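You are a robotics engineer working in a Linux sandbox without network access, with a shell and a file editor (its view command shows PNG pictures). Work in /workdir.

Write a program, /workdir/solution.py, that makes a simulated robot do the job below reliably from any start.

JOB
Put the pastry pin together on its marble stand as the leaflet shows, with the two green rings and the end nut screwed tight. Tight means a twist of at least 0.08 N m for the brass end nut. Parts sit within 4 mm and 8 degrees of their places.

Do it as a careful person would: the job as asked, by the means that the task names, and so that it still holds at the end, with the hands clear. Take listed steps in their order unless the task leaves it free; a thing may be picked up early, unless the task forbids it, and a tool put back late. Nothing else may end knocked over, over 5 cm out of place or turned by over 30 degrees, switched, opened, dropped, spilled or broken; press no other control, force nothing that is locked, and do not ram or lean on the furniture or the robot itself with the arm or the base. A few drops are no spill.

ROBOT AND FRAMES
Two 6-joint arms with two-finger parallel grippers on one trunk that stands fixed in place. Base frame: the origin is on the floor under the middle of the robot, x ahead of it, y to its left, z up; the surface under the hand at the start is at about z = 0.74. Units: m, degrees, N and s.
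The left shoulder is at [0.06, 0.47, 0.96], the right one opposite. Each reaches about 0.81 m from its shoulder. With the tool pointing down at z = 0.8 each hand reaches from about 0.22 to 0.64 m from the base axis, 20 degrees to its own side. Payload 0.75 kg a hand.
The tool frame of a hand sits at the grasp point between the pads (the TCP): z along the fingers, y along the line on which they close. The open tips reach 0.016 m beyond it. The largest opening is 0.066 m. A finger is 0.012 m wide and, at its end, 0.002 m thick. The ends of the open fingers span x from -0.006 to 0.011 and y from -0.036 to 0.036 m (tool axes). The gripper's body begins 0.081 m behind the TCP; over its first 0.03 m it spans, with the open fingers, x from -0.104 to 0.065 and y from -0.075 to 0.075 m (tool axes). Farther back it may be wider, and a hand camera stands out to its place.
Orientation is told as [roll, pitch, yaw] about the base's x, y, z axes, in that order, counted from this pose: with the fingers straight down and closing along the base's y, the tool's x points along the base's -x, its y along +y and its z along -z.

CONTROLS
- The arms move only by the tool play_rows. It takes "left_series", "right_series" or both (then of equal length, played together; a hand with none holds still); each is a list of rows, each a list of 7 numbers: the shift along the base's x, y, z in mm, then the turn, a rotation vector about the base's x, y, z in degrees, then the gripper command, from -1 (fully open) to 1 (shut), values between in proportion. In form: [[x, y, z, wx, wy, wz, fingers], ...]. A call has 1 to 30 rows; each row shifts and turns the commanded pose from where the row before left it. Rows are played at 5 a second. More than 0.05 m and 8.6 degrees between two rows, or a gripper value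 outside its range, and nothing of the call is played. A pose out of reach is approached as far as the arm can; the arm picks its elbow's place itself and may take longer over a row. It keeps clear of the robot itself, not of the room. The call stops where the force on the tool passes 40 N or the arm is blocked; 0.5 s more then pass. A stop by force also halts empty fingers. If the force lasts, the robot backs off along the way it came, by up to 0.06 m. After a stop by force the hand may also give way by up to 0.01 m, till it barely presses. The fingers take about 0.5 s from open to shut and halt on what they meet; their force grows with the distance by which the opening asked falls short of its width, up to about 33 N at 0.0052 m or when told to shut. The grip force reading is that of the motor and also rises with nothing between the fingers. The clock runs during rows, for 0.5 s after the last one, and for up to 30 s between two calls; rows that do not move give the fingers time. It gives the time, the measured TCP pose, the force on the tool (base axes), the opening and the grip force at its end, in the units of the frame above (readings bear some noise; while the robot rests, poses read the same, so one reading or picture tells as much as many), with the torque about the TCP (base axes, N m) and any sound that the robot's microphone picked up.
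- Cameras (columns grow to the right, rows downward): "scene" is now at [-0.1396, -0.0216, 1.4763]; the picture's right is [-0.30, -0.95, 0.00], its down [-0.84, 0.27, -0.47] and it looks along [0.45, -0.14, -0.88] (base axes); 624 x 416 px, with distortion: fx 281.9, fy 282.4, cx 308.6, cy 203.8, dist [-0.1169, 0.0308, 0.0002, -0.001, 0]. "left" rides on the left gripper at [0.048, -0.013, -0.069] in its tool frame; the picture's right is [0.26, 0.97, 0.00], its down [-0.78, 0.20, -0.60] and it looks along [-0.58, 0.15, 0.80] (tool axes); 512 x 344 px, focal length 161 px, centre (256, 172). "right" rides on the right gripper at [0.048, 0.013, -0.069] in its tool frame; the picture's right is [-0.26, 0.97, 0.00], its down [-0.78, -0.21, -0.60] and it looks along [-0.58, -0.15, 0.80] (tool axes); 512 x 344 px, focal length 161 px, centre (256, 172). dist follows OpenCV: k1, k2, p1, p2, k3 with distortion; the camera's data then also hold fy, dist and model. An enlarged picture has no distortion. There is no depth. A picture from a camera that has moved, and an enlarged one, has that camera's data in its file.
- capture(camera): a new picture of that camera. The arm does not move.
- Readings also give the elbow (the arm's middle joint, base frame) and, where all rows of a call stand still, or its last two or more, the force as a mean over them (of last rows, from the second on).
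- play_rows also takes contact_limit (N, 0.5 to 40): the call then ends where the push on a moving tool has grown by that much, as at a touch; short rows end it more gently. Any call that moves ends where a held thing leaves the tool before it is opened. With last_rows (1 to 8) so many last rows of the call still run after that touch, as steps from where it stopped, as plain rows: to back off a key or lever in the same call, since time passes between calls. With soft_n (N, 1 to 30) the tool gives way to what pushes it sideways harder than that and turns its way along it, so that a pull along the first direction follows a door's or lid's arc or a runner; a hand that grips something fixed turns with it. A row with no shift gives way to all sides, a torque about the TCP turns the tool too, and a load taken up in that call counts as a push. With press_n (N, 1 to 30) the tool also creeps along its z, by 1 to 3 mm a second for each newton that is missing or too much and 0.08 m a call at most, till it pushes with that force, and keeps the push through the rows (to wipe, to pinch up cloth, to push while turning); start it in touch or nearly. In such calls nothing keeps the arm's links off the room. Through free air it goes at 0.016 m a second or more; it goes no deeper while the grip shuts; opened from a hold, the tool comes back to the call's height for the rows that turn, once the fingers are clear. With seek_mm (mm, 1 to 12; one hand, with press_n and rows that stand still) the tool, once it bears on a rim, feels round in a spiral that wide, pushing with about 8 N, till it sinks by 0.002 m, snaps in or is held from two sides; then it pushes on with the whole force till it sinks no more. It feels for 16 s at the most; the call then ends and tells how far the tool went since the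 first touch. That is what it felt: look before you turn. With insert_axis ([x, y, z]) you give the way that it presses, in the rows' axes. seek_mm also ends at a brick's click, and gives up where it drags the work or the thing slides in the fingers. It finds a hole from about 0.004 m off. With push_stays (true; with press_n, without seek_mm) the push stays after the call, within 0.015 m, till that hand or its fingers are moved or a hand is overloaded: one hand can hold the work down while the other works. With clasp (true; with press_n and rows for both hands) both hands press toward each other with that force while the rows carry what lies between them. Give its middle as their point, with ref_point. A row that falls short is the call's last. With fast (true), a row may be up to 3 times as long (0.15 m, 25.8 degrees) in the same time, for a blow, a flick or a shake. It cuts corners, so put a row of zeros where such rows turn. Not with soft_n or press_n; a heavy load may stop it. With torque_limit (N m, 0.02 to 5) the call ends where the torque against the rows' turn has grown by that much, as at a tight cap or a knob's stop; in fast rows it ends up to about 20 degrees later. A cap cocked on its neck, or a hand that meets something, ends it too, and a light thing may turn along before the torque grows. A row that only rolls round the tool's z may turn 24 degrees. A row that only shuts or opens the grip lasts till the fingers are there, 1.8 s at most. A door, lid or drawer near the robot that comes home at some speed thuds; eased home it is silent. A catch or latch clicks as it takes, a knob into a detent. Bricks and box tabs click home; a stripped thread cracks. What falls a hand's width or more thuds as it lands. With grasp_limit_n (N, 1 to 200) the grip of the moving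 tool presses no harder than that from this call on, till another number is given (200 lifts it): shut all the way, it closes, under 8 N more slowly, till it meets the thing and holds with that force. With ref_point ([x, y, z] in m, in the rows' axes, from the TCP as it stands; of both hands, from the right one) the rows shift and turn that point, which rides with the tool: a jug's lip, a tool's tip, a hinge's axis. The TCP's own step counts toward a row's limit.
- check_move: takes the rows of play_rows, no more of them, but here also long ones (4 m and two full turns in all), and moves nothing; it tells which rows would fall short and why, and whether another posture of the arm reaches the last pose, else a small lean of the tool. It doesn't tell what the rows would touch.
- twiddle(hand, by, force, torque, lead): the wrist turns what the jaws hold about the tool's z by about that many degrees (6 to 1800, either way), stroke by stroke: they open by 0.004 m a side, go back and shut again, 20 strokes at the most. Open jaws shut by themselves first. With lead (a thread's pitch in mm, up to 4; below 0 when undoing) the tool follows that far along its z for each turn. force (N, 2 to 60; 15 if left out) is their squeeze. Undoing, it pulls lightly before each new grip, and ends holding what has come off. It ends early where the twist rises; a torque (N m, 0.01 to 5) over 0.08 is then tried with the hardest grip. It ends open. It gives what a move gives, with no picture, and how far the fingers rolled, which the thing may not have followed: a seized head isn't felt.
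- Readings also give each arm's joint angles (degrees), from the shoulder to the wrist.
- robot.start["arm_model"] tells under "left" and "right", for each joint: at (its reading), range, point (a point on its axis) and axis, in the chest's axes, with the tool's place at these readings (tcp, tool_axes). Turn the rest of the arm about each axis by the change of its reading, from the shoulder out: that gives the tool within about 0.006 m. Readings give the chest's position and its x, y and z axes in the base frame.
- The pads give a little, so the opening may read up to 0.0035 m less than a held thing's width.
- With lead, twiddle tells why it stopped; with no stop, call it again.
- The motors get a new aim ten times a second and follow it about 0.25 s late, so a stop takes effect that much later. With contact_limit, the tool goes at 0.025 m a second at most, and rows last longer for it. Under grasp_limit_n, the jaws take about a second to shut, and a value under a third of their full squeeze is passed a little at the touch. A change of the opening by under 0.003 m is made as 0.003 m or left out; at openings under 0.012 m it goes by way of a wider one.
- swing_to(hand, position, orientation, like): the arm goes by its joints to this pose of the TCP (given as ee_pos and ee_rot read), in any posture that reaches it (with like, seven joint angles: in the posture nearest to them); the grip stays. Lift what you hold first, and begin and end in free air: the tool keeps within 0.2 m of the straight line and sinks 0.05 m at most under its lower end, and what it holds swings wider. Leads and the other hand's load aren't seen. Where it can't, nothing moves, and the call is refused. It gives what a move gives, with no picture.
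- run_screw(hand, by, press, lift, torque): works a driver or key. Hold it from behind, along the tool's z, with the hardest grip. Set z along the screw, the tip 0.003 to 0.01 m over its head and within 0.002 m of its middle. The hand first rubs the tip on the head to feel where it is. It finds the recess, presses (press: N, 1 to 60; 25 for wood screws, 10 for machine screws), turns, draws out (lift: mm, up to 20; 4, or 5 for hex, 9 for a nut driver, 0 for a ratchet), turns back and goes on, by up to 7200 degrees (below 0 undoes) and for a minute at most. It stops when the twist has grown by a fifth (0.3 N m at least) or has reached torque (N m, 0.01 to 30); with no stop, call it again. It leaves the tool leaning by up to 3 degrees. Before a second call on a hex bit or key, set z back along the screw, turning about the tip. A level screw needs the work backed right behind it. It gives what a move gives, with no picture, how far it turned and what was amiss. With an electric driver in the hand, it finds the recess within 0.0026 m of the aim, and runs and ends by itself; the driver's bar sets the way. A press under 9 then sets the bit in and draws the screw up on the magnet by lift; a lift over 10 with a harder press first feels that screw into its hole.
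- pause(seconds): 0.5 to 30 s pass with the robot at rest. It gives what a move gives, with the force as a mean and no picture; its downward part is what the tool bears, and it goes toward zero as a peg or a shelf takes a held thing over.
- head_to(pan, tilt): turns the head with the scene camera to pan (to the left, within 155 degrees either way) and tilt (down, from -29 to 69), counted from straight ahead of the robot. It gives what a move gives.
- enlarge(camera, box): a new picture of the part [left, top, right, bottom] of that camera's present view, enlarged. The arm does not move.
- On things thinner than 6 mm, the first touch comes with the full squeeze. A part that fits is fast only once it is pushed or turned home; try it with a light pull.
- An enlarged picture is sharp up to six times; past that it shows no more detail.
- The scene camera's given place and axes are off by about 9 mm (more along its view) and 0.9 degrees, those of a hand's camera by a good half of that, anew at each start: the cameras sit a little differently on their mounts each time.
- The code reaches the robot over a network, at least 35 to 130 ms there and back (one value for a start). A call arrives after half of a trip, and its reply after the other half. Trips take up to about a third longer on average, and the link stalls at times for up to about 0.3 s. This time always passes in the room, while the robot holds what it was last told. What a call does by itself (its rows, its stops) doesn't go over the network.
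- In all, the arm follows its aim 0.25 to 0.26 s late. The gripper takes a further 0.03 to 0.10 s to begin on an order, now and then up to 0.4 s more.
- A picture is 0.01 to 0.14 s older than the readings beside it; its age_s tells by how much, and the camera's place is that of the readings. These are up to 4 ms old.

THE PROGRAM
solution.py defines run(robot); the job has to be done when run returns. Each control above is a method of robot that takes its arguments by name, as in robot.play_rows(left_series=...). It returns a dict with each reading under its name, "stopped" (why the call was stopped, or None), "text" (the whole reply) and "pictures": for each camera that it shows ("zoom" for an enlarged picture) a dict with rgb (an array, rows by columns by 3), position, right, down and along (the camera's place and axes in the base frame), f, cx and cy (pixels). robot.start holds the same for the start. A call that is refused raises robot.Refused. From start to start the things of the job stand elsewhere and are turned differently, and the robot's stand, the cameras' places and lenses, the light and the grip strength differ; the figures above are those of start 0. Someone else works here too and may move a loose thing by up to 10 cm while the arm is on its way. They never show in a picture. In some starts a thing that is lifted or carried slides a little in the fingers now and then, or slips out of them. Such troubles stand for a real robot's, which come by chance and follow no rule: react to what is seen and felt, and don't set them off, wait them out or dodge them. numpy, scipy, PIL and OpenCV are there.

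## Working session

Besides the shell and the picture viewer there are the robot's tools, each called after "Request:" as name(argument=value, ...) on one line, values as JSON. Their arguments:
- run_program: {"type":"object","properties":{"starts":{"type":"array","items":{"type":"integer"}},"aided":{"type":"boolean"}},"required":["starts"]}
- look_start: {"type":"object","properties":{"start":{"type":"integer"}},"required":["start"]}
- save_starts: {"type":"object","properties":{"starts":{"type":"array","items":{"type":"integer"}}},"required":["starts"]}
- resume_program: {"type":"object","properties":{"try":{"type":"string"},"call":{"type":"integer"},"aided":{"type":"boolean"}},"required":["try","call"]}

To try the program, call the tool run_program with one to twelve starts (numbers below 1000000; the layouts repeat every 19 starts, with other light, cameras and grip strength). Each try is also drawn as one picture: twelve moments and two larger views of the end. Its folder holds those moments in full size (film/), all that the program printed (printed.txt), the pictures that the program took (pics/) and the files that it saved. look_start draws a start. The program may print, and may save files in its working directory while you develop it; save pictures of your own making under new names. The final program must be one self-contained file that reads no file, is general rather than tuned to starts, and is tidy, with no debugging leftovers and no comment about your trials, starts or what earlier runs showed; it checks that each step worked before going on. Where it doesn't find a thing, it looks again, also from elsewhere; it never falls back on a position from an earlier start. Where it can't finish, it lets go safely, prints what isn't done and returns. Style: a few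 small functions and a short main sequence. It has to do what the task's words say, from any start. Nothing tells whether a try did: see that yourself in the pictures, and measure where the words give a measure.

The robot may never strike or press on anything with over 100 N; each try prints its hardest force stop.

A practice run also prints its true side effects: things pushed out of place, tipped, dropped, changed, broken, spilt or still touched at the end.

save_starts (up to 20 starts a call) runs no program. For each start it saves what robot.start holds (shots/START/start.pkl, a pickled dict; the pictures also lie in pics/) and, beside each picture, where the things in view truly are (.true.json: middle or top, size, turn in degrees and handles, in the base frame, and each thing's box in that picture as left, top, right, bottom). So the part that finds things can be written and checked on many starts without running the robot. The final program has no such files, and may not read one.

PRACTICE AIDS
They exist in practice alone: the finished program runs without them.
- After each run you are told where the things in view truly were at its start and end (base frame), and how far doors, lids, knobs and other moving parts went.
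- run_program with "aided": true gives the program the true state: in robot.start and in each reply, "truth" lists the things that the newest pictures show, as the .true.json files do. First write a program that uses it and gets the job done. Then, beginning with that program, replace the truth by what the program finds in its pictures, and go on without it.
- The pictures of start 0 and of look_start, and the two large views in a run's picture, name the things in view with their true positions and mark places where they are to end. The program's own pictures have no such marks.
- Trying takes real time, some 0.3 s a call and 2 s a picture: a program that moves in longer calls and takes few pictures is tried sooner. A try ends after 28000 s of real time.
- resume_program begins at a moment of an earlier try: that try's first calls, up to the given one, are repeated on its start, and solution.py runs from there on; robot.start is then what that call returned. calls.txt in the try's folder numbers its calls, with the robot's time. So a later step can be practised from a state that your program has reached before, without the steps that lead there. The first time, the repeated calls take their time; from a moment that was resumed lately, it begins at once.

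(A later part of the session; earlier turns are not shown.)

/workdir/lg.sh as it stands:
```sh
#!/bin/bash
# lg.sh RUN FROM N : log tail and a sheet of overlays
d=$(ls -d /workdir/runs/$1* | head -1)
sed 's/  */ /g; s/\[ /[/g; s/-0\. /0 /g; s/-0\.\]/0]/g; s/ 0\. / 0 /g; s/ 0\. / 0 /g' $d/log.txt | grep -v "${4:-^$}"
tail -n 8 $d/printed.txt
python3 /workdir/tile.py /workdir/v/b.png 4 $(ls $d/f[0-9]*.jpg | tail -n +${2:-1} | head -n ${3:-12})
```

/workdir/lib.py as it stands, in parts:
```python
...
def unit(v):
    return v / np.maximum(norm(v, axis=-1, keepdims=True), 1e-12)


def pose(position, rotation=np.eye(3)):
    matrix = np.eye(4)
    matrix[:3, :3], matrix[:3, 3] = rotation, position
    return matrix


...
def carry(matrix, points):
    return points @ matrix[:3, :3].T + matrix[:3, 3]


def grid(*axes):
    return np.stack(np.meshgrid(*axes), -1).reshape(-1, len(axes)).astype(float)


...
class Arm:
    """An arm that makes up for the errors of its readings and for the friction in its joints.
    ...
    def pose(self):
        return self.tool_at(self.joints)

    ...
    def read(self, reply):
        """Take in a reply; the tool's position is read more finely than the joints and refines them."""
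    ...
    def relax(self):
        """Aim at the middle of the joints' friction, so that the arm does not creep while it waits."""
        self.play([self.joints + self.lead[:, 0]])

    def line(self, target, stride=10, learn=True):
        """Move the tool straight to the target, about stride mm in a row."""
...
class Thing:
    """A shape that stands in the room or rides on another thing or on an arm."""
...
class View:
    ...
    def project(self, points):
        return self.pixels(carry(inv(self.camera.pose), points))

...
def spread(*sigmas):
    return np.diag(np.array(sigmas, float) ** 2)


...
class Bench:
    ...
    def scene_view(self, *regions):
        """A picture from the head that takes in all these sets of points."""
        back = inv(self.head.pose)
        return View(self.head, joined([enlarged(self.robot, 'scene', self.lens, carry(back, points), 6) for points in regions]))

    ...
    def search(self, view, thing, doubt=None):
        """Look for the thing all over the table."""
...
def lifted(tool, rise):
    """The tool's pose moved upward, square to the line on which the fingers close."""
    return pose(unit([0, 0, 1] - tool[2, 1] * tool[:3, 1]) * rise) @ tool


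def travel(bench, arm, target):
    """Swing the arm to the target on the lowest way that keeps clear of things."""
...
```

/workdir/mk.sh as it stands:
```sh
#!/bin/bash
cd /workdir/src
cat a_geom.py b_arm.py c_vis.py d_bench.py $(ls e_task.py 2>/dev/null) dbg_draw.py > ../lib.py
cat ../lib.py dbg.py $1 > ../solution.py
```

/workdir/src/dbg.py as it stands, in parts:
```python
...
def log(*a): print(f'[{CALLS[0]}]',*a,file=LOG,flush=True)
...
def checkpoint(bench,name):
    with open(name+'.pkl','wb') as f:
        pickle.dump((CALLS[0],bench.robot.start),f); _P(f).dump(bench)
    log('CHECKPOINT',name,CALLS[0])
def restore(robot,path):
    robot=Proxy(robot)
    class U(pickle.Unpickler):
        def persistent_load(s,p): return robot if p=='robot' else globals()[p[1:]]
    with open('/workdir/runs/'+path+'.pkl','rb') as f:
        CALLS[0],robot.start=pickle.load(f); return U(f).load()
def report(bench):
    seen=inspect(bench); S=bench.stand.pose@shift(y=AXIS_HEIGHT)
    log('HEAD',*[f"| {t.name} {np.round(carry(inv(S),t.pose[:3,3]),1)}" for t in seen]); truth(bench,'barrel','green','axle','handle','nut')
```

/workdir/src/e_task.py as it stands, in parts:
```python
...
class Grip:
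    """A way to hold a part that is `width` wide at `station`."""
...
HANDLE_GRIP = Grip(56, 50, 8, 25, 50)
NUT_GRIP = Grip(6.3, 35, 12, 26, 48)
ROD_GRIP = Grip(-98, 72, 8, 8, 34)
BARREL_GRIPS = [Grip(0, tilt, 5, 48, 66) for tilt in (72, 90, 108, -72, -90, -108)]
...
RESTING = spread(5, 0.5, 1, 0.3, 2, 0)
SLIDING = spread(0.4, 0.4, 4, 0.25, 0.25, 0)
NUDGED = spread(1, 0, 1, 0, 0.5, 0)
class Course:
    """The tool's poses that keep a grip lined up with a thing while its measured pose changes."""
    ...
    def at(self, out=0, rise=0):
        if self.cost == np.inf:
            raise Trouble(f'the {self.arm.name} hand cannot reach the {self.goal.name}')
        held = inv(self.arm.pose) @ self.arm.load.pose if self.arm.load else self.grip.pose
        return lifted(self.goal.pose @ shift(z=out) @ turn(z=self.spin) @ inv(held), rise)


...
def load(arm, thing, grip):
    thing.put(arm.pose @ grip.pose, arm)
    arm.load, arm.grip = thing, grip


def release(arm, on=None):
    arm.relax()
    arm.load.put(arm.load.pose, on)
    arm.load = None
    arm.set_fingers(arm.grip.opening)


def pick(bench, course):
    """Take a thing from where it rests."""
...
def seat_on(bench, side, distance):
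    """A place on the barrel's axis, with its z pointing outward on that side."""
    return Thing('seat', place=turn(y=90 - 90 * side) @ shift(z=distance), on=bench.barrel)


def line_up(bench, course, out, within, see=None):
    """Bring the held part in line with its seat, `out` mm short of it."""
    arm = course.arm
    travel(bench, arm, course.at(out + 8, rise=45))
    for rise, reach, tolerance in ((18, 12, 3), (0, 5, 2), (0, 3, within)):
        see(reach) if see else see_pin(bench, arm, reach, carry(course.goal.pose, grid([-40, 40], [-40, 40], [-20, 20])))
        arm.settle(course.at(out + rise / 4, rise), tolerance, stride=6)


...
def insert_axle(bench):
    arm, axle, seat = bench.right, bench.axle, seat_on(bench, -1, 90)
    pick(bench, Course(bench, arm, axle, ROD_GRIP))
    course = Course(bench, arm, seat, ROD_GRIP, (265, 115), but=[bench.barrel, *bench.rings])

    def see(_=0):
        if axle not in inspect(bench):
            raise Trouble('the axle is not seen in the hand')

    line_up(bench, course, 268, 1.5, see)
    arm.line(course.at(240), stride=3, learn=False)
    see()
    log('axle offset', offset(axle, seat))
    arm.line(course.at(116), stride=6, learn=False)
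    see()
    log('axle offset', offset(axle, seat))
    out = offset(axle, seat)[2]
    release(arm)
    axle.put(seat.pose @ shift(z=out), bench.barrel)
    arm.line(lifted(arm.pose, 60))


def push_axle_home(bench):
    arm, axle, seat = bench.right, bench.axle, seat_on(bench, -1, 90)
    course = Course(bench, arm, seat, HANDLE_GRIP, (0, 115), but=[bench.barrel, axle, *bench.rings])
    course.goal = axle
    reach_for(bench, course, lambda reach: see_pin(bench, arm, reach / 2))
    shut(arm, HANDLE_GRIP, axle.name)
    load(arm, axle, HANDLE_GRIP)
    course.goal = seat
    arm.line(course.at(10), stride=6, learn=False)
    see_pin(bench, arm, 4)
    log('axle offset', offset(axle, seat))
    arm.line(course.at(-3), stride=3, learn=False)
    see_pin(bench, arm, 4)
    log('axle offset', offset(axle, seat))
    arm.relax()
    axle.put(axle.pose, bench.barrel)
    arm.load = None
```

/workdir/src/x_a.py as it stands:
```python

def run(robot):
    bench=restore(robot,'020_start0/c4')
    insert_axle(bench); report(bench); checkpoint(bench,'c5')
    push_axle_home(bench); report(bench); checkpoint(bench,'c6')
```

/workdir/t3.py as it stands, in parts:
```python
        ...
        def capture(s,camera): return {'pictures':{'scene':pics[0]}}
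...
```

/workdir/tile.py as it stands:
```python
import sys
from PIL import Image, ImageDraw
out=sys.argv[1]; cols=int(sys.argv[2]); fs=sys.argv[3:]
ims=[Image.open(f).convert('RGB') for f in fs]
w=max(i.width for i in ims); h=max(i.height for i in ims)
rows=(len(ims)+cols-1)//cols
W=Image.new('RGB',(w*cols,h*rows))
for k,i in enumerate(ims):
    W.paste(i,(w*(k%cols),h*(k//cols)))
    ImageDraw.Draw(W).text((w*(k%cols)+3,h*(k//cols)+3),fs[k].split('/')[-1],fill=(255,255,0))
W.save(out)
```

```bash
cd /workdir && ./lg.sh 023 1 12 ' f0\|settle\|right 34'
```

```text
[166] STATION -85 270
[176] fingers right 0 -> 6.3 19.9
[177] fingers right 0 -> 5.7 3.3
[178] [0.328, -0.03, 0.766] 90 769.6 [1.7, 1.9, 1.2] [-0.11, 0.03, -0.01]
[182] [0.33, -0.027, 0.785] 83 786.1 [-1.7, -2.8, -1.5] [-0.02, 0.07, -0.03]
[185] STATION -70 270
[191] fingers right 0 -> 5.7 4.1
[192] fingers right 0 -> 5.7 3.5
[193] [0.327, -0.027, 0.766] 90 769.7 [1.3, 0.8, 1.8] [-0.09, 0.01, 0.1]
[197] [0.327, -0.028, 0.785] 83 783.9 [-0.9, -2.0, -0.4] [0.12, -0.04, 0.03]
[200] STATION -58 270
[206] fingers right 0 -> 5.5 4.5
[207] fingers right 0 -> 5.5 4.7
[208] [0.325, -0.028, 0.766] 90 769.0 [0.4, 2.3, 2.7] [-0.11, 0.05, -0.09]
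[212] [0.324, -0.03, 0.785] 82 782.5 [2.2, 2.2, -2.2] [-0.02, 0.02, 0.03]
[215] STATION -46 270
[221] fingers right 0 -> 5.5 4.6
[222] fingers right 0 -> 5.5 4.1
[223] [0.324, -0.03, 0.767] 90 769.2 [0.7, 0.7, 1.5] [0.05, 0.01, 0.07]
[227] [0.324, -0.03, 0.789] 81 783.0 [2.7, 2.8, -2.2] [-0.07, 0.03, 0.02]
[230] STATION -34 270
[239] fingers right 0 -> 5.5 4.5
[240] fingers right 0 -> 5.5 4.9
[241] [0.324, -0.031, 0.766] 90 769.4 [-0.8, -2.7, 2.1] [0.03, 0.01, 0.07]
[245] [0.324, -0.03, 0.78] 90 783.3 [1.5, 1.5, -1.3] [-0.02, 0.02, 0.04]
[248] STATION -22 270
[254] fingers right 0 -> 5.5 5.2
[255] fingers right 0 -> 5.5 5.0
[256] [0.323, -0.031, 0.766] 90 768.3 [-2.1, -2.4, 3.0] [0.02, -0.09, 0.0]
[260] [0.323, -0.031, 0.779] 90 781.4 [-0.7, -1.1, -1.3] [-0.08, -0.04, 0.03]
```

```bash
cd /workdir && python3 - <<'E'
s=open('src/e_task.py').read()
s=s.replace("ROD_GRIP = Grip(-98, 72, 8, 8, 34)","ROD_GRIP = Grip(-28, 90, 5, 8, 34)")
s=s.replace("(265, 115)","(265, 46)").replace("course.at(116)","course.at(46)").replace("(0, 115)","(0, 46)")
open('src/e_task.py','w').write(s)
E
./mk.sh x_a.py
```

```text
(no output)
```

Request:
resume_program(try="020_start0", call=166, aided=true)

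```text
start 0: the program ran to its end; ended at 384 s after 41 calls; force stops 0; side effects: pin axle is still touched; pin ring1 is still touched; picture: runs/024_start0/film.png
truly, at the start (base frame, m): marble pin stand middle [0.475, -0.059, 0.762], turned -92.0 degrees; pin barrel middle [0.396, 0.02, 0.781], turned 179.0 degrees; green gauge ring middle [0.412, -0.172, 0.744], turned -97.0 degrees; green gauge ring middle [0.318, -0.255, 0.744], turned 119.0 degrees; handled axle middle [0.327, -0.029, 0.766], turned 85.0 degrees; loose pin handle middle [0.383, 0.217, 0.775], turned -93.0 degrees; brass end nut middle [0.322, 0.279, 0.749], turned 49.0 degrees; notched rest middle [0.365, -0.03, 0.754], turned -91.0 degrees; orange gauge ring middle [0.475, 0.215, 0.744], turned -90.0 degrees; tamarind ball middle [0.39, 0.317, 0.755], turned -97.0 degrees; orange gauge ring middle [0.475, -0.245, 0.744], turned -90.0 degrees; coconut tart middle [0.475, 0.317, 0.751], turned -90.0 degrees; pastry pin leaflet middle [0.654, 0.035, 0.873], turned -97.0 degrees; coconut tart middle [0.39, 0.393, 0.751], turned -97.0 degrees; pink coconut square middle [0.56, 0.317, 0.754], turned -83.0 degrees; coconut drop middle [0.475, 0.393, 0.754], turned -90.0 degrees
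truly, at the end (base frame, m): marble pin stand middle [0.475, -0.059, 0.762], turned -92.0 degrees; pin barrel middle [0.475, -0.051, 0.79], turned -2.0 degrees; green gauge ring middle [0.472, -0.136, 0.79], turned 178.0 degrees; green gauge ring middle [0.477, 0.034, 0.79], turned -2.0 degrees; handled axle middle [0.475, -0.046, 0.789], turned 179.0 degrees; loose pin handle middle [0.383, 0.217, 0.775], turned -93.0 degrees; brass end nut middle [0.322, 0.279, 0.749], turned 49.0 degrees; orange gauge ring middle [0.475, -0.245, 0.744], turned -90.0 degrees; notched rest middle [0.366, -0.03, 0.754], turned -91.0 degrees; pastry pin leaflet middle [0.654, 0.035, 0.873], turned -97.0 degrees; orange gauge ring middle [0.475, 0.215, 0.744], turned -90.0 degrees; coconut tart middle [0.475, 0.317, 0.751], turned -90.0 degrees; pink coconut square middle [0.56, 0.317, 0.754], turned -83.0 degrees; tamarind ball middle [0.39, 0.317, 0.755], turned -97.0 degrees; coconut drop middle [0.475, 0.393, 0.754], turned -90.0 degrees; pink coconut square middle [0.56, 0.393, 0.754], turned -83.0 degrees
```

```bash
cd /workdir && ./lg.sh 024 3 12 'scene.*\(stand\|barrel\|ring\)'
```

```text
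[167] fingers right 34 -> 34.0 0.0
[169] f001 right 0.74 right[0 -0.1 0.1 0 0 0 ] axle[-0.1 0.1 0 -0.1 0 0 ]
[170] settle right [0.6 0.2 0.7]0.4
[171] f002 right 0.8 right[0. -0.1 0.2 0 0 0 ] axle[-0.1 0.1 -0.1 0 0 0.1]
[173] settle right [0.8 1.2 1.5]0.3 [-0.5 -1.1 0.3]0.3
[174] fingers right 0 -> 6.1 33.1
[177] f003 scene 0.84 axle[1.4 0.1 -1.2 0 0.2 0.2]
[178] settle right [0.8 -0.5 1.1]0.2
[179] f004 scene 0.88 axle[0. 0.1 -0.2 0 0.2 0.1]
[180] settle right [-0.1 -0.5 -0.1]0.1
[181] f005 scene 0.84 axle[-1. 0.4 -0.2 0 0.8 0.4]
[183] settle right [0.4 -1.7 0.4]0.2 [0.2 -0.6 0.4]0.1
[185] f006 scene 0.88 axle[0.5 0 -0.6 0 0.5 0 ]
[185] axle offset [-1.02 0.54 241.43]
[188] f007 scene 0.83 axle[-0.1 -0.1 -0.8 0 0.1 0 ]
[188] axle offset [-0.21 0.11 49.22]
[190] fingers right 34 -> 34.0 0.1
[192] f008 scene 0.85 axle[0.4 -0.3 -0.2 -0.1 -0.1 0 ]
[192] HEAD | barrel [0 -0.1 8.4] | axle [0.3 -0.6 -131. ] | green ring [-0.5 -1.2 -79. ] | green ring [-0.9 -0.1 93.1]
[193] TRUE [0.475, -0.059, 0.762] 88.0 | pin barrel [0.3 0.1 8. ] y-2.0 t90 | green gauge ring [0.2 0.1 -79.1] y178.0 t90 | green gauge ring [1.2 0.1 92. ] y-2.0 t90 | handled axle [0.7 0.1 -36. ] y179.0 t90
[193] CHECKPOINT c5 193
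[194] fingers right 50 -> 50.0 0.0
[196] f009 right 0.84 right[0.5 0 0.3 0 0 -0.1] stand[-0.6 0.1 0 0 0 0.2] barrel[0.1 0 0.9 -0.1 0.1 0 ] axle[-0.4 -0.1 -1.3 -0.1 0.1 0 ] n ring[0.5 0 1.1 0 0 0 ] n ring[0.1 0 -0.5 0 0 0 ]
[197] settle right [-0.5 -1.4 0.6]0.4
[198] f010 right 0.82 right[0.1 -0.1 0 0 0 0 ] stand[-0.1 0.1 0 0 0 0 ] barrel[0 0 0.1 0 0 0 ] axle[-0.1 -0.1 -0.6 -0.1 0 0 ] n ring[0. 0.1 -0.1 0 0 0 ] n ring[0. -0.2 -2. 0 0 0 ]
[199] settle right [0.4 -0.6 -0.5]0.1
[200] fingers right 0 -> 23.7 33.0
[202] f011 right 0.76 axle[0.3 -0.3 -0.5 0 -0.2 0 ]
[202] f011 right 0.83 right[0 0 -0.2 0 0 0 ] stand[0.1 0 0 0 0 0 ] barrel[0 0.1 0 0.1 0 0 ] n ring[0 0.2 -0.1 0 0 0 ] n ring[0. -0.1 -0.2 0 0 0 ]
[202] axle offset [-0.17 -0.14 10.73]
[204] f012 right 0.81 axle[0 0 -0.2 0 -0.2 0 ]
[204] f012 right 0.84 right[0 0 0.1 0 0 0 ] stand[0. -0.1 0 0 0 0.1] barrel[0. -0.1 -0.3 0 0 0 ] n ring[0. 0 -0.3 0 0 0 ] n ring[0. -0.1 -0.3 0 0 0 ]
[204] axle offset [0.76 -0.29 2.06]
[206] f013 scene 0.86 axle[0.2 -0.2 1.3 0.1 0.1 0 ]
[206] HEAD | barrel [0 0 8.8] | axle [-0.5 -0.5 -82. ] | green ring [-0.2 -0.7 -77.3] | green ring [-1. -0.3 93.3]
[207] TRUE [0.475, -0.059, 0.762] 88.0 | pin barrel [0.3 0.1 8. ] y-2.0 t90 | green gauge ring [0.3 0.1 -77.1] y178.0 t90 | green gauge ring [1.2 0.1 93. ] y-2.0 t90 | handled axle [0.5 -0.9 13. ] y179.0 t90
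[207] CHECKPOINT c6 207
```

View /workdir/v/b.png

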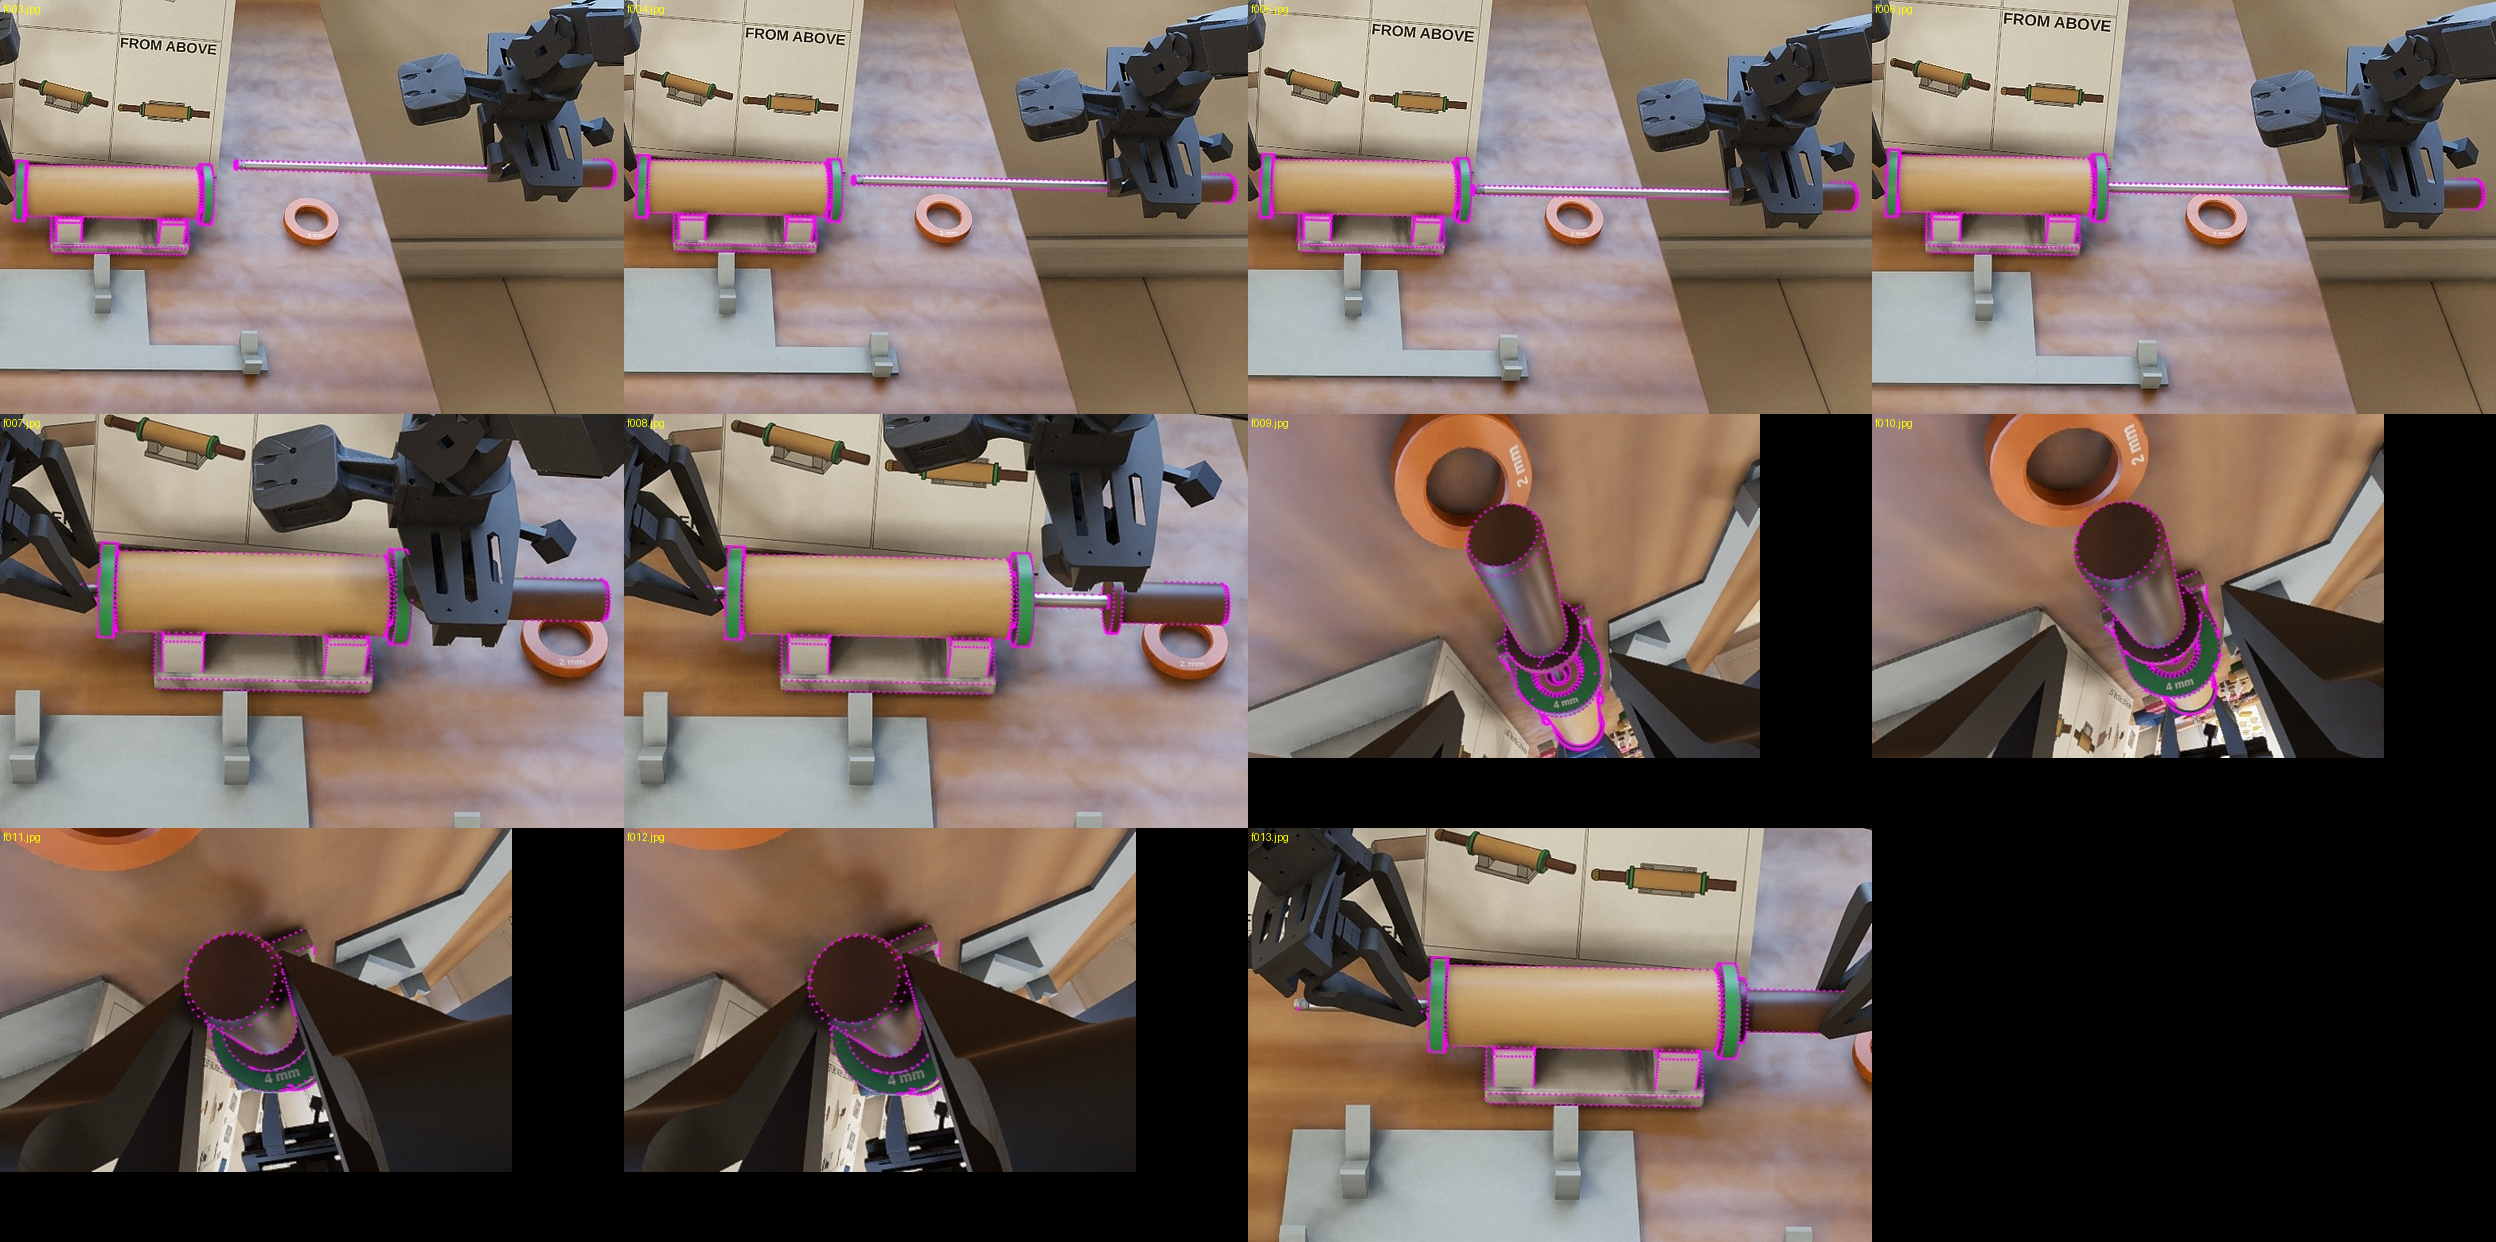

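```bash
cd /workdir && python3 - <<'E'
s=open('src/e_task.py').read()
s=s.replace("carry(course.goal.pose, grid([-40, 40], [-40, 40], [-20, 20])))\n        arm.settle","carry(course.goal.pose, grid([-35, 35], [-35, 35], [out - 30, out])))\n        arm.settle")
s=s.replace("SLIDING = spread(0.4, 0.4, 4, 0.25, 0.25, 0)","SLIDING = spread(0.4, 0.4, 2, 0.25, 0.25, 0)")
s+='''

def slide_handle_on(bench):
    arm, handle, seat = bench.left, bench.handle, seat_on(bench, 1, 90)
    course = Course(bench, arm, seat, HANDLE_GRIP, (0, 88), but=[bench.barrel, bench.axle, *bench.rings])
    line_up(bench, course, 84, 0.8)
    arm.line(course.at(68), stride=2, learn=False)
    report(bench)
    arm.line(course.at(-2), stride=6, learn=False)
    report(bench)
    release(arm, bench.barrel)
    arm.line(course.at(0, rise=50))
'''
open('src/e_task.py','w').write(s)
E
cat > src/x_a.py <<'E'

def show(bench,arm):
    z=unit(np.array([350,250,980.])-bench.head.pose[:3,3]); z=unit(z*[1,1,0.3]); x=unit(np.cross([0,0,1],z))
    P=pose([380,200,930],np.c_[x,np.cross(z,x),z]); c=Course(bench,arm,Thing('g',place=P),arm.grip); log('show',c.cost)
    travel(bench,arm,c.at()); v=bench.scene_view(carry(P,grid(*[[-20,20]]*3))); p=v.project(P[:3,3]).astype(int)
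    cv2.imwrite(f'under_{arm.load.name[-3:]}.png',cv2.resize(v.rgb[max(p[1]-80,0):p[1]+80,p[0]-80:p[0]+80,::-1],None,fx=4,fy=4,interpolation=cv2.INTER_CUBIC))
def run(robot):
    bench=restore(robot,'024_start0/c6'); arm=bench.left
    arm.line(lifted(pose([0,10,0])@arm.pose,50))
    pick(bench,Course(bench,arm,bench.handle,HANDLE_GRIP)); show(bench,arm)
    slide_handle_on(bench); report(bench); checkpoint(bench,'c7')
    pick(bench,Course(bench,arm,bench.nut,NUT_GRIP)); show(bench,arm)
    course=Course(bench,arm,seat_on(bench,1,160),NUT_GRIP,(0,15),but=[bench.barrel,bench.axle,bench.handle,*bench.rings])
    line_up(bench,course,14,0.8); arm.relax(); report(bench); checkpoint(bench,'c8')
E
./mk.sh x_a.py
```

```text
(no output)
```

Request:
resume_program(try="024_start0", call=207, aided=true)

```text
start 0: the program crashed; ended at 414 s after 14 calls; force stops 0; side effects: pin axle is still touched; pin handle is still touched; picture: runs/025_start0/film.png
truly, at the start (base frame, m): marble pin stand middle [0.475, -0.059, 0.762], turned -92.0 degrees; pin barrel middle [0.396, 0.02, 0.781], turned 179.0 degrees; green gauge ring middle [0.412, -0.172, 0.744], turned -97.0 degrees; green gauge ring middle [0.318, -0.255, 0.744], turned 119.0 degrees; handled axle middle [0.327, -0.029, 0.766], turned 85.0 degrees; loose pin handle middle [0.383, 0.217, 0.775], turned -93.0 degrees; brass end nut middle [0.322, 0.279, 0.749], turned 49.0 degrees; notched rest middle [0.365, -0.03, 0.754], turned -91.0 degrees; orange gauge ring middle [0.475, 0.215, 0.744], turned -90.0 degrees; tamarind ball middle [0.39, 0.317, 0.755], turned -97.0 degrees; orange gauge ring middle [0.475, -0.245, 0.744], turned -90.0 degrees; coconut tart middle [0.475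, 0.317, 0.751], turned -90.0 degrees; pastry pin leaflet middle [0.654, 0.035, 0.873], turned -97.0 degrees; coconut tart middle [0.39, 0.393, 0.751], turned -97.0 degrees; pink coconut square middle [0.56, 0.317, 0.754], turned -83.0 degrees; coconut drop middle [0.475, 0.393, 0.754], turned -90.0 degrees
truly, at the end (base frame, m): marble pin stand middle [0.473, -0.06, 0.762], turned -90.0 degrees; pin barrel middle [0.473, -0.055, 0.79], turned 0.0 degrees; green gauge ring middle [0.473, -0.14, 0.789], turned 180.0 degrees; green gauge ring middle [0.474, 0.031, 0.789], turned 0.0 degrees; handled axle middle [0.473, -0.05, 0.789], turned 179.0 degrees; loose pin handle middle [0.495, 0.164, 0.829], turned 178.0 degrees; brass end nut middle [0.322, 0.279, 0.749], turned 49.0 degrees; orange gauge ring middle [0.475, -0.245, 0.744], turned -90.0 degrees; orange gauge ring middle [0.475, 0.215, 0.744], turned -90.0 degrees; coconut tart middle [0.475, 0.317, 0.751], turned -90.0 degrees; pink coconut square middle [0.56, 0.317, 0.754], turned -83.0 degrees; tamarind ball middle [0.39, 0.317, 0.755], turned -97.0 degrees; pastry pin leaflet middle [0.654, 0.035, 0.873], turned -97.0 degrees; coconut drop middle [0.475, 0.393, 0.754], turned -90.0 degrees; pink coconut square middle [0.56, 0.393, 0.754], turned -83.0 degrees; notched rest middle [0.366, -0.03, 0.754], turned -91.0 degrees
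Traceback (most recent call last):
  File "solution.py", line 1115, in run
    slide_handle_on(bench); report(bench); checkpoint(bench,'c7')
    ~~~~~~~~~~~~~~~^^^^^^^
  File "solution.py", line 1020, in slide_handle_on
    line_up(bench, course, 84, 0.8)
    ~~~~~~~^^^^^^^^^^^^^^^^^^^^^^^^
  File "solution.py", line 899, in line_up
    see(reach) if see else see_pin(bench, arm, reach, carry(course.goal.pose, grid([-35, 35], [-35, 35], [out - 30, out])))
                           ~~~~~~~^^^^^^^^^^^^^^^^^^^^^^^^^^^^^^^^^^^^^^^^^^^^^^^^^^^^^^^^^^^^^^^^^^^^^^^^^^^^^^^^^^^^^^^^^
  File "solution.py", line 866, in see_pin
    raise Trouble(f'the {arm.name} hand does not see the stand')
<run_path>.Trouble: the left hand does not see the stand
```

```bash
cd /workdir && ./lg.sh 025 1 16 'scene.*\(stand\|barrel\|ring\|axle\)'; python3 tile.py v/a.png 2 runs/025_start0/under*
```

```text
[209] fingers left 50 -> 50.0 0.0
[211] f001 left 0.84 left[0.6 0.4 0 0.3 -0.1 -0.1] handle[-1.7 -1.3 0 -0.3 0.2 0 ]
[212] settle left [0.2 0.1 -0.8]0.4
[213] f002 left 0.84 left[0.1 0.1 0 0.1 -0.1 0 ] handle[0. 0.3 0 -0.1 0.1 0 ]
[214] settle left [-0.2 0.1 -0.6]0.4
[215] fingers left 0 -> 23.3 33.3
[216] show 1.6643852225920304
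[221] f003 left 0.9 handle[0.4 0.4 0.5 -0.2 0.4 -0.3]
[221] f003 left 0.23 left[-0.6 -0.1 -0.2 0.1 0 -0.2] stand[0.6 0 0 0 0 0.2] barrel[-0.1 0.1 -0.1 0 0 0 ] axle[0 0 0 0 0 0.] n ring[-0.1 0 -0.1 0 0 0 ] n ring[0 0 0 0 0 0]
    line_up(bench, course, 84, 0.8)
    ~~~~~~~^^^^^^^^^^^^^^^^^^^^^^^^
  File "solution.py", line 899, in line_up
    see(reach) if see else see_pin(bench, arm, reach, carry(course.goal.pose, grid([-35, 35], [-35, 35], [out - 30, out])))
                           ~~~~~~~^^^^^^^^^^^^^^^^^^^^^^^^^^^^^^^^^^^^^^^^^^^^^^^^^^^^^^^^^^^^^^^^^^^^^^^^^^^^^^^^^^^^^^^^^
  File "solution.py", line 866, in see_pin
    raise Trouble(f'the {arm.name} hand does not see the stand')
<run_path>.Trouble: the left hand does not see the stand
```

View /workdir/v/b.png

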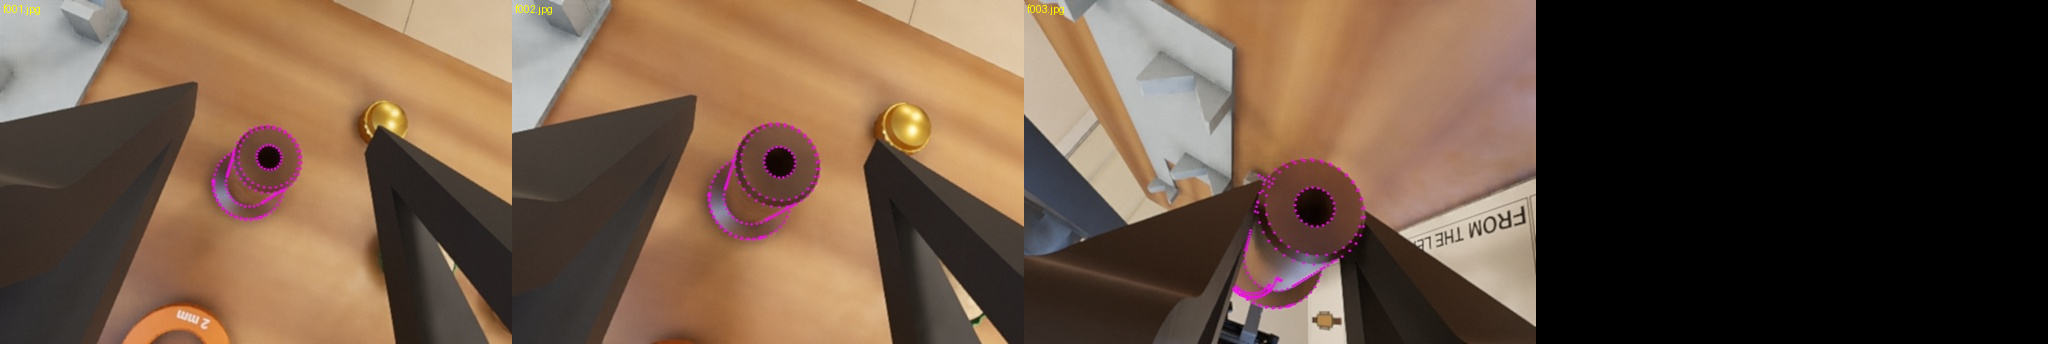

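View /workdir/v/a.png

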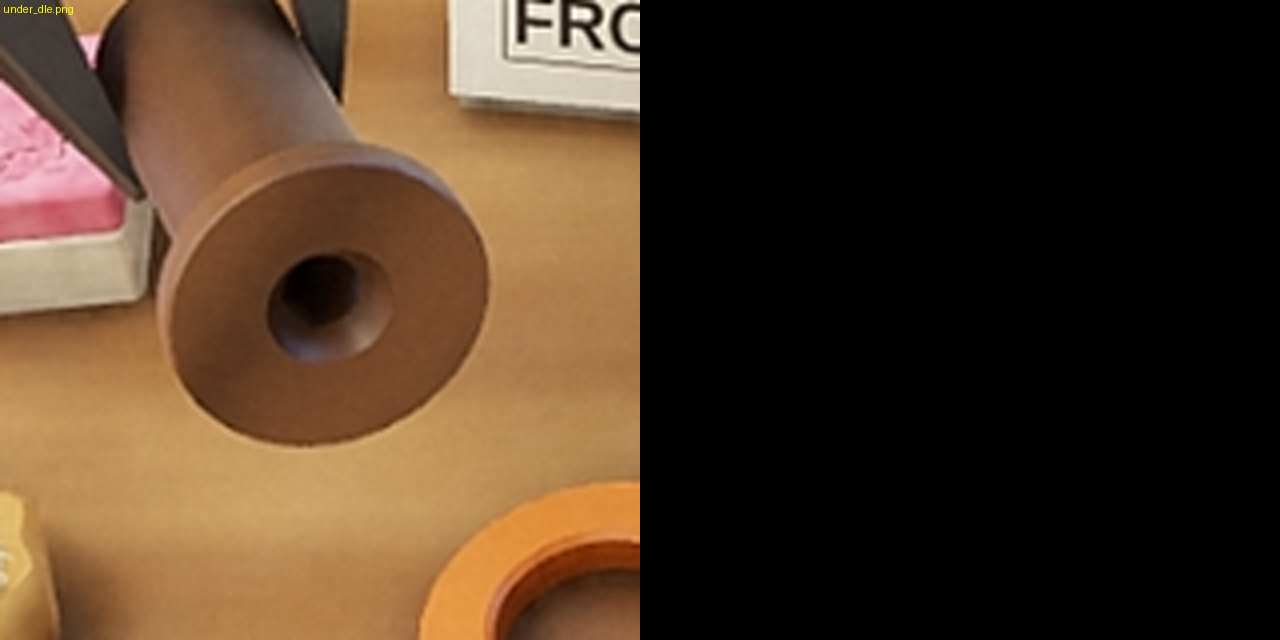

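```bash
cd /workdir && cat > rr.py <<'E'
import re,sys
L=open(sys.argv[1]+'/raw.txt').read().split('\n'); lo=int(sys.argv[3]) if len(sys.argv)>3 else 0; hi=int(sys.argv[4]) if len(sys.argv)>4 else 10**6
for a,b in zip(L[::2],L[1::2]):
    if not lo<=int(a.split()[0])<=hi: continue
    g=lambda k:(re.search(k+r': (\[[^]]*\]|[0-9.]+)',b) or [0,''])[1]
    if g('time_s'): print(*a.split()[:2],a.split()[2][2:7],g('time_s'),*[g(sys.argv[2]+'_'+k) for k in('ee_pos','ee_rot','ft_force','torque','gripper_width')])
E
python3 rr.py runs/024_start0 right 200; python3 rr.py runs/025_start0 right
```

```text
200 play_rows right 377.2 [0.4719, -0.2496, 0.7978] [12.7, -40.4, 79.8] [2.6, 1.8, 2.7] [-0.03, 0.01, 0.02] 0.0237
201 play_rows right 379.6 [0.4732, -0.2092, 0.7984] [12.8, -40.2, 79.8] [-8.2, -4.1, 2.9] [-0.07, -0.01, 0.2] 0.0237
203 play_rows right 382.1 [0.4745, -0.2008, 0.7986] [12.9, -39.6, 80.0] [-10.7, -7.5, 5.1] [0.17, -0.03, 0.06] 0.0237
205 play_rows right 383.4 [0.4745, -0.2008, 0.7986] [13.0, -39.5, 80.0] [2.2, 0.2, -1.5] [0.15, 0.06, 0.0] 0.0237
208 play_rows left_ 386.4 [0.4746, -0.2019, 0.798] [12.6, -39.3, 80.3] [2.3, 0.1, -1.4] [-0.03, 0.04, 0.13] 0.0237
209 play_rows left_ 387.8 [0.4746, -0.2019, 0.798] [12.6, -39.3, 80.3] [1.8, -0.2, -1.3] [-0.06, 0.08, 0.12] 0.0237
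210 play_rows left_ 394.3 [0.4745, -0.2018, 0.798] [12.6, -39.3, 80.3] [2.3, 0.3, -1.3] [-0.02, 0.03, 0.17] 0.0237
212 play_rows left_ 396.3 [0.4745, -0.2018, 0.7981] [12.6, -39.3, 80.3] [2.3, -0.1, -1.6] [-0.03, 0.02, 0.11] 0.0237
214 play_rows left_ 398.4 [0.4745, -0.2018, 0.7981] [12.6, -39.3, 80.3] [1.7, -1.1, -2.5] [-0.03, 0.04, 0.12] 0.0237
215 play_rows left_ 399.8 [0.4745, -0.2018, 0.7981] [12.6, -39.3, 80.3] [1.6, -0.4, -1.8] [-0.04, 0.02, 0.1] 0.0237
216 play_rows left_ 401.9 [0.4745, -0.2018, 0.7981] [12.6, -39.3, 80.3] [0.1, -0.2, -1.8] [-0.05, 0.05, 0.13] 0.0237
217 play_rows left_ 408.8 [0.4744, -0.2017, 0.7982] [12.6, -39.3, 80.4] [0.6, -0.9, -1.4] [-0.03, 0.03, 0.06] 0.0237
218 play_rows left_ 409.8 [0.4744, -0.2017, 0.7982] [12.6, -39.3, 80.4] [1.0, -0.6, -0.9] [-0.02, 0.02, 0.1] 0.0237
220 play_rows left_ 413.6 [0.4744, -0.2017, 0.7982] [12.6, -39.3, 80.4] [1.1, -0.7, -1.1] [-0.03, 0.02, 0.07] 0.0237
```

```bash
cd /workdir && cat >> src/dbg.py <<'E'
def watch(bench,*names):
    _play=Arm.play
    def play(self,*a,**k):
        _play(self,*a,**k)
        r=bench.robot.capture(camera='scene')
        log('W',self.name,self.pose[:3,3].round(0),*[f"{t['name'][-6:]}{[round(c*1000) for c in t['centre']]}{t['yaw']}" for t in r['truth'] if any(n in t['name'] for n in names)])
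    Arm.play=play
E
python3 - <<'E'
s=open('/workdir/src/x_a.py').read()
s=s.replace("arm=bench.left\n","arm=bench.left; watch(bench,'stand','barrel','handle')\n")
open('/workdir/src/x_a.py','w').write(s)
E
./mk.sh x_a.py
```

```text
(no output)
```

Request:
resume_program(try="024_start0", call=207, aided=true)

```text
start 0: the program crashed; ended at 414 s after 21 calls; force stops 0; side effects: pin axle is still touched; pin handle is still touched; picture: runs/026_start0/film.png
truly, at the start (base frame, m): marble pin stand middle [0.475, -0.059, 0.762], turned -92.0 degrees; pin barrel middle [0.396, 0.02, 0.781], turned 179.0 degrees; green gauge ring middle [0.412, -0.172, 0.744], turned -97.0 degrees; green gauge ring middle [0.318, -0.255, 0.744], turned 119.0 degrees; handled axle middle [0.327, -0.029, 0.766], turned 85.0 degrees; loose pin handle middle [0.383, 0.217, 0.775], turned -93.0 degrees; brass end nut middle [0.322, 0.279, 0.749], turned 49.0 degrees; notched rest middle [0.365, -0.03, 0.754], turned -91.0 degrees; orange gauge ring middle [0.475, 0.215, 0.744], turned -90.0 degrees; tamarind ball middle [0.39, 0.317, 0.755], turned -97.0 degrees; orange gauge ring middle [0.475, -0.245, 0.744], turned -90.0 degrees; coconut tart middle [0.475, 0.317, 0.751], turned -90.0 degrees; pastry pin leaflet middle [0.654, 0.035, 0.873], turned -97.0 degrees; coconut tart middle [0.39, 0.393, 0.751], turned -97.0 degrees; pink coconut square middle [0.56, 0.317, 0.754], turned -83.0 degrees; coconut drop middle [0.475, 0.393, 0.754], turned -90.0 degrees
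truly, at the end (base frame, m): marble pin stand middle [0.473, -0.06, 0.762], turned -90.0 degrees; pin barrel middle [0.473, -0.055, 0.79], turned 0.0 degrees; green gauge ring middle [0.473, -0.14, 0.789], turned 180.0 degrees; green gauge ring middle [0.474, 0.031, 0.789], turned 0.0 degrees; handled axle middle [0.473, -0.05, 0.789], turned 179.0 degrees; loose pin handle middle [0.493, 0.163, 0.827], turned 178.0 degrees; brass end nut middle [0.322, 0.279, 0.749], turned 49.0 degrees; orange gauge ring middle [0.475, -0.245, 0.744], turned -90.0 degrees; orange gauge ring middle [0.475, 0.215, 0.744], turned -90.0 degrees; coconut tart middle [0.475, 0.317, 0.751], turned -90.0 degrees; pink coconut square middle [0.56, 0.317, 0.754], turned -83.0 degrees; tamarind ball middle [0.39, 0.317, 0.755], turned -97.0 degrees; pastry pin leaflet middle [0.654, 0.035, 0.873], turned -97.0 degrees; coconut drop middle [0.475, 0.393, 0.754], turned -90.0 degrees; pink coconut square middle [0.56, 0.393, 0.754], turned -83.0 degrees; notched rest middle [0.366, -0.03, 0.754], turned -91.0 degrees
Traceback (most recent call last):
  File "solution.py", line 1122, in run
    slide_handle_on(bench); report(bench); checkpoint(bench,'c7')
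    ~~~~~~~~~~~~~~~^^^^^^^
  File "solution.py", line 1020, in slide_handle_on
    line_up(bench, course, 84, 0.8)
    ~~~~~~~^^^^^^^^^^^^^^^^^^^^^^^^
  File "solution.py", line 899, in line_up
    see(reach) if see else see_pin(bench, arm, reach, carry(course.goal.pose, grid([-35, 35], [-35, 35], [out - 30, out])))
                           ~~~~~~~^^^^^^^^^^^^^^^^^^^^^^^^^^^^^^^^^^^^^^^^^^^^^^^^^^^^^^^^^^^^^^^^^^^^^^^^^^^^^^^^^^^^^^^^^
  File "solution.py", line 866, in see_pin
    raise Trouble(f'the {arm.name} hand does not see the stand')
<run_path>.Trouble: the left hand does not see the stand
```

```bash
cd /workdir && grep ' W ' runs/026_start0/log.txt; python3 rr.py runs/026_start0 left
```

```text
[209] W left [494.  56. 854.]  stand[473, -60, 762]-90.0 barrel[473, -55, 790]0.0 d axle[473, -50, 789]179.0 handle[383, 217, 775]-93.0
[212] W left [397. 215. 848.]  stand[473, -60, 762]-90.0 barrel[473, -55, 790]0.0 d axle[473, -50, 789]179.0 handle[383, 217, 775]-93.0
[215] W left [395. 214. 823.]  stand[473, -60, 762]-90.0 barrel[473, -55, 790]0.0 d axle[473, -50, 789]179.0 handle[383, 217, 775]-93.0
[218] W left [395. 215. 799.]  stand[473, -60, 762]-90.0 barrel[473, -55, 790]0.0 d axle[473, -50, 789]179.0 handle[383, 217, 775]-93.0
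[221] W left [395. 216. 841.]  stand[473, -60, 762]-90.0 barrel[473, -55, 790]0.0 d axle[473, -50, 789]179.0 handle[382, 218, 817]-93.0
[224] W left [433. 228. 923.]  stand[473, -60, 762]-90.0 barrel[473, -55, 790]0.0 d axle[473, -50, 789]179.0 handle[405, 218, 923]121.0
[227] W left [502. 185. 834.]  stand[473, -60, 762]-90.0 barrel[473, -55, 790]0.0 d axle[473, -50, 789]179.0 handle[493, 163, 827]178.0
208 play_rows left_ 386.4 [0.4923, 0.0605, 0.8611] [-16.2, -41.3, -78.5] [-1.1, 0.4, -5.4] [-0.05, -0.09, 0.04] 0.0399
210 play_rows left_ 387.9 [0.4932, 0.0603, 0.8639] [-15.9, -41.3, -79.0] [3.7, -1.5, -3.9] [0.07, 0.08, -0.08] 0.05
211 play_rows left_ 394.4 [0.3946, 0.2169, 0.8523] [-1.3, 50.7, 11.7] [-12.0, 6.0, 2.8] [0.05, 0.14, 0.04] 0.05
214 play_rows left_ 396.4 [0.3921, 0.2158, 0.8271] [-1.5, 51.0, 11.3] [3.4, -0.7, 3.4] [0.02, 0.17, 0.06] 0.05
217 play_rows left_ 398.5 [0.3928, 0.217, 0.8038] [-1.7, 51.2, 11.6] [-10.3, 4.3, 3.3] [0.0, 0.15, 0.06] 0.05
219 play_rows left_ 400.0 [0.3928, 0.2173, 0.8033] [-1.9, 51.3, 11.3] [-11.4, 3.7, 4.3] [0.12, -0.11, 0.12] 0.0233
220 play_rows left_ 402.2 [0.3917, 0.2179, 0.845] [-2.0, 51.3, 11.1] [6.6, -2.8, -4.3] [0.01, -0.22, -0.01] 0.0233
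222 play_rows left_ 409.1 [0.4305, 0.231, 0.9289] [0.8, -57.3, -150.5] [5.2, -1.7, -4.6] [0.17, 0.06, -0.01] 0.0233
223 play_rows left_ 410.1 [0.4306, 0.231, 0.9291] [0.9, -57.3, -150.7] [1.4, -1.7, -3.4] [0.15, 0.0, 0.0] 0.0233
226 play_rows left_ 414.0 [0.5018, 0.1885, 0.8407] [-28.2, -38.1, -71.4] [-2.1, 0.1, 1.5] [0.03, -0.14, 0.01] 0.0233
```

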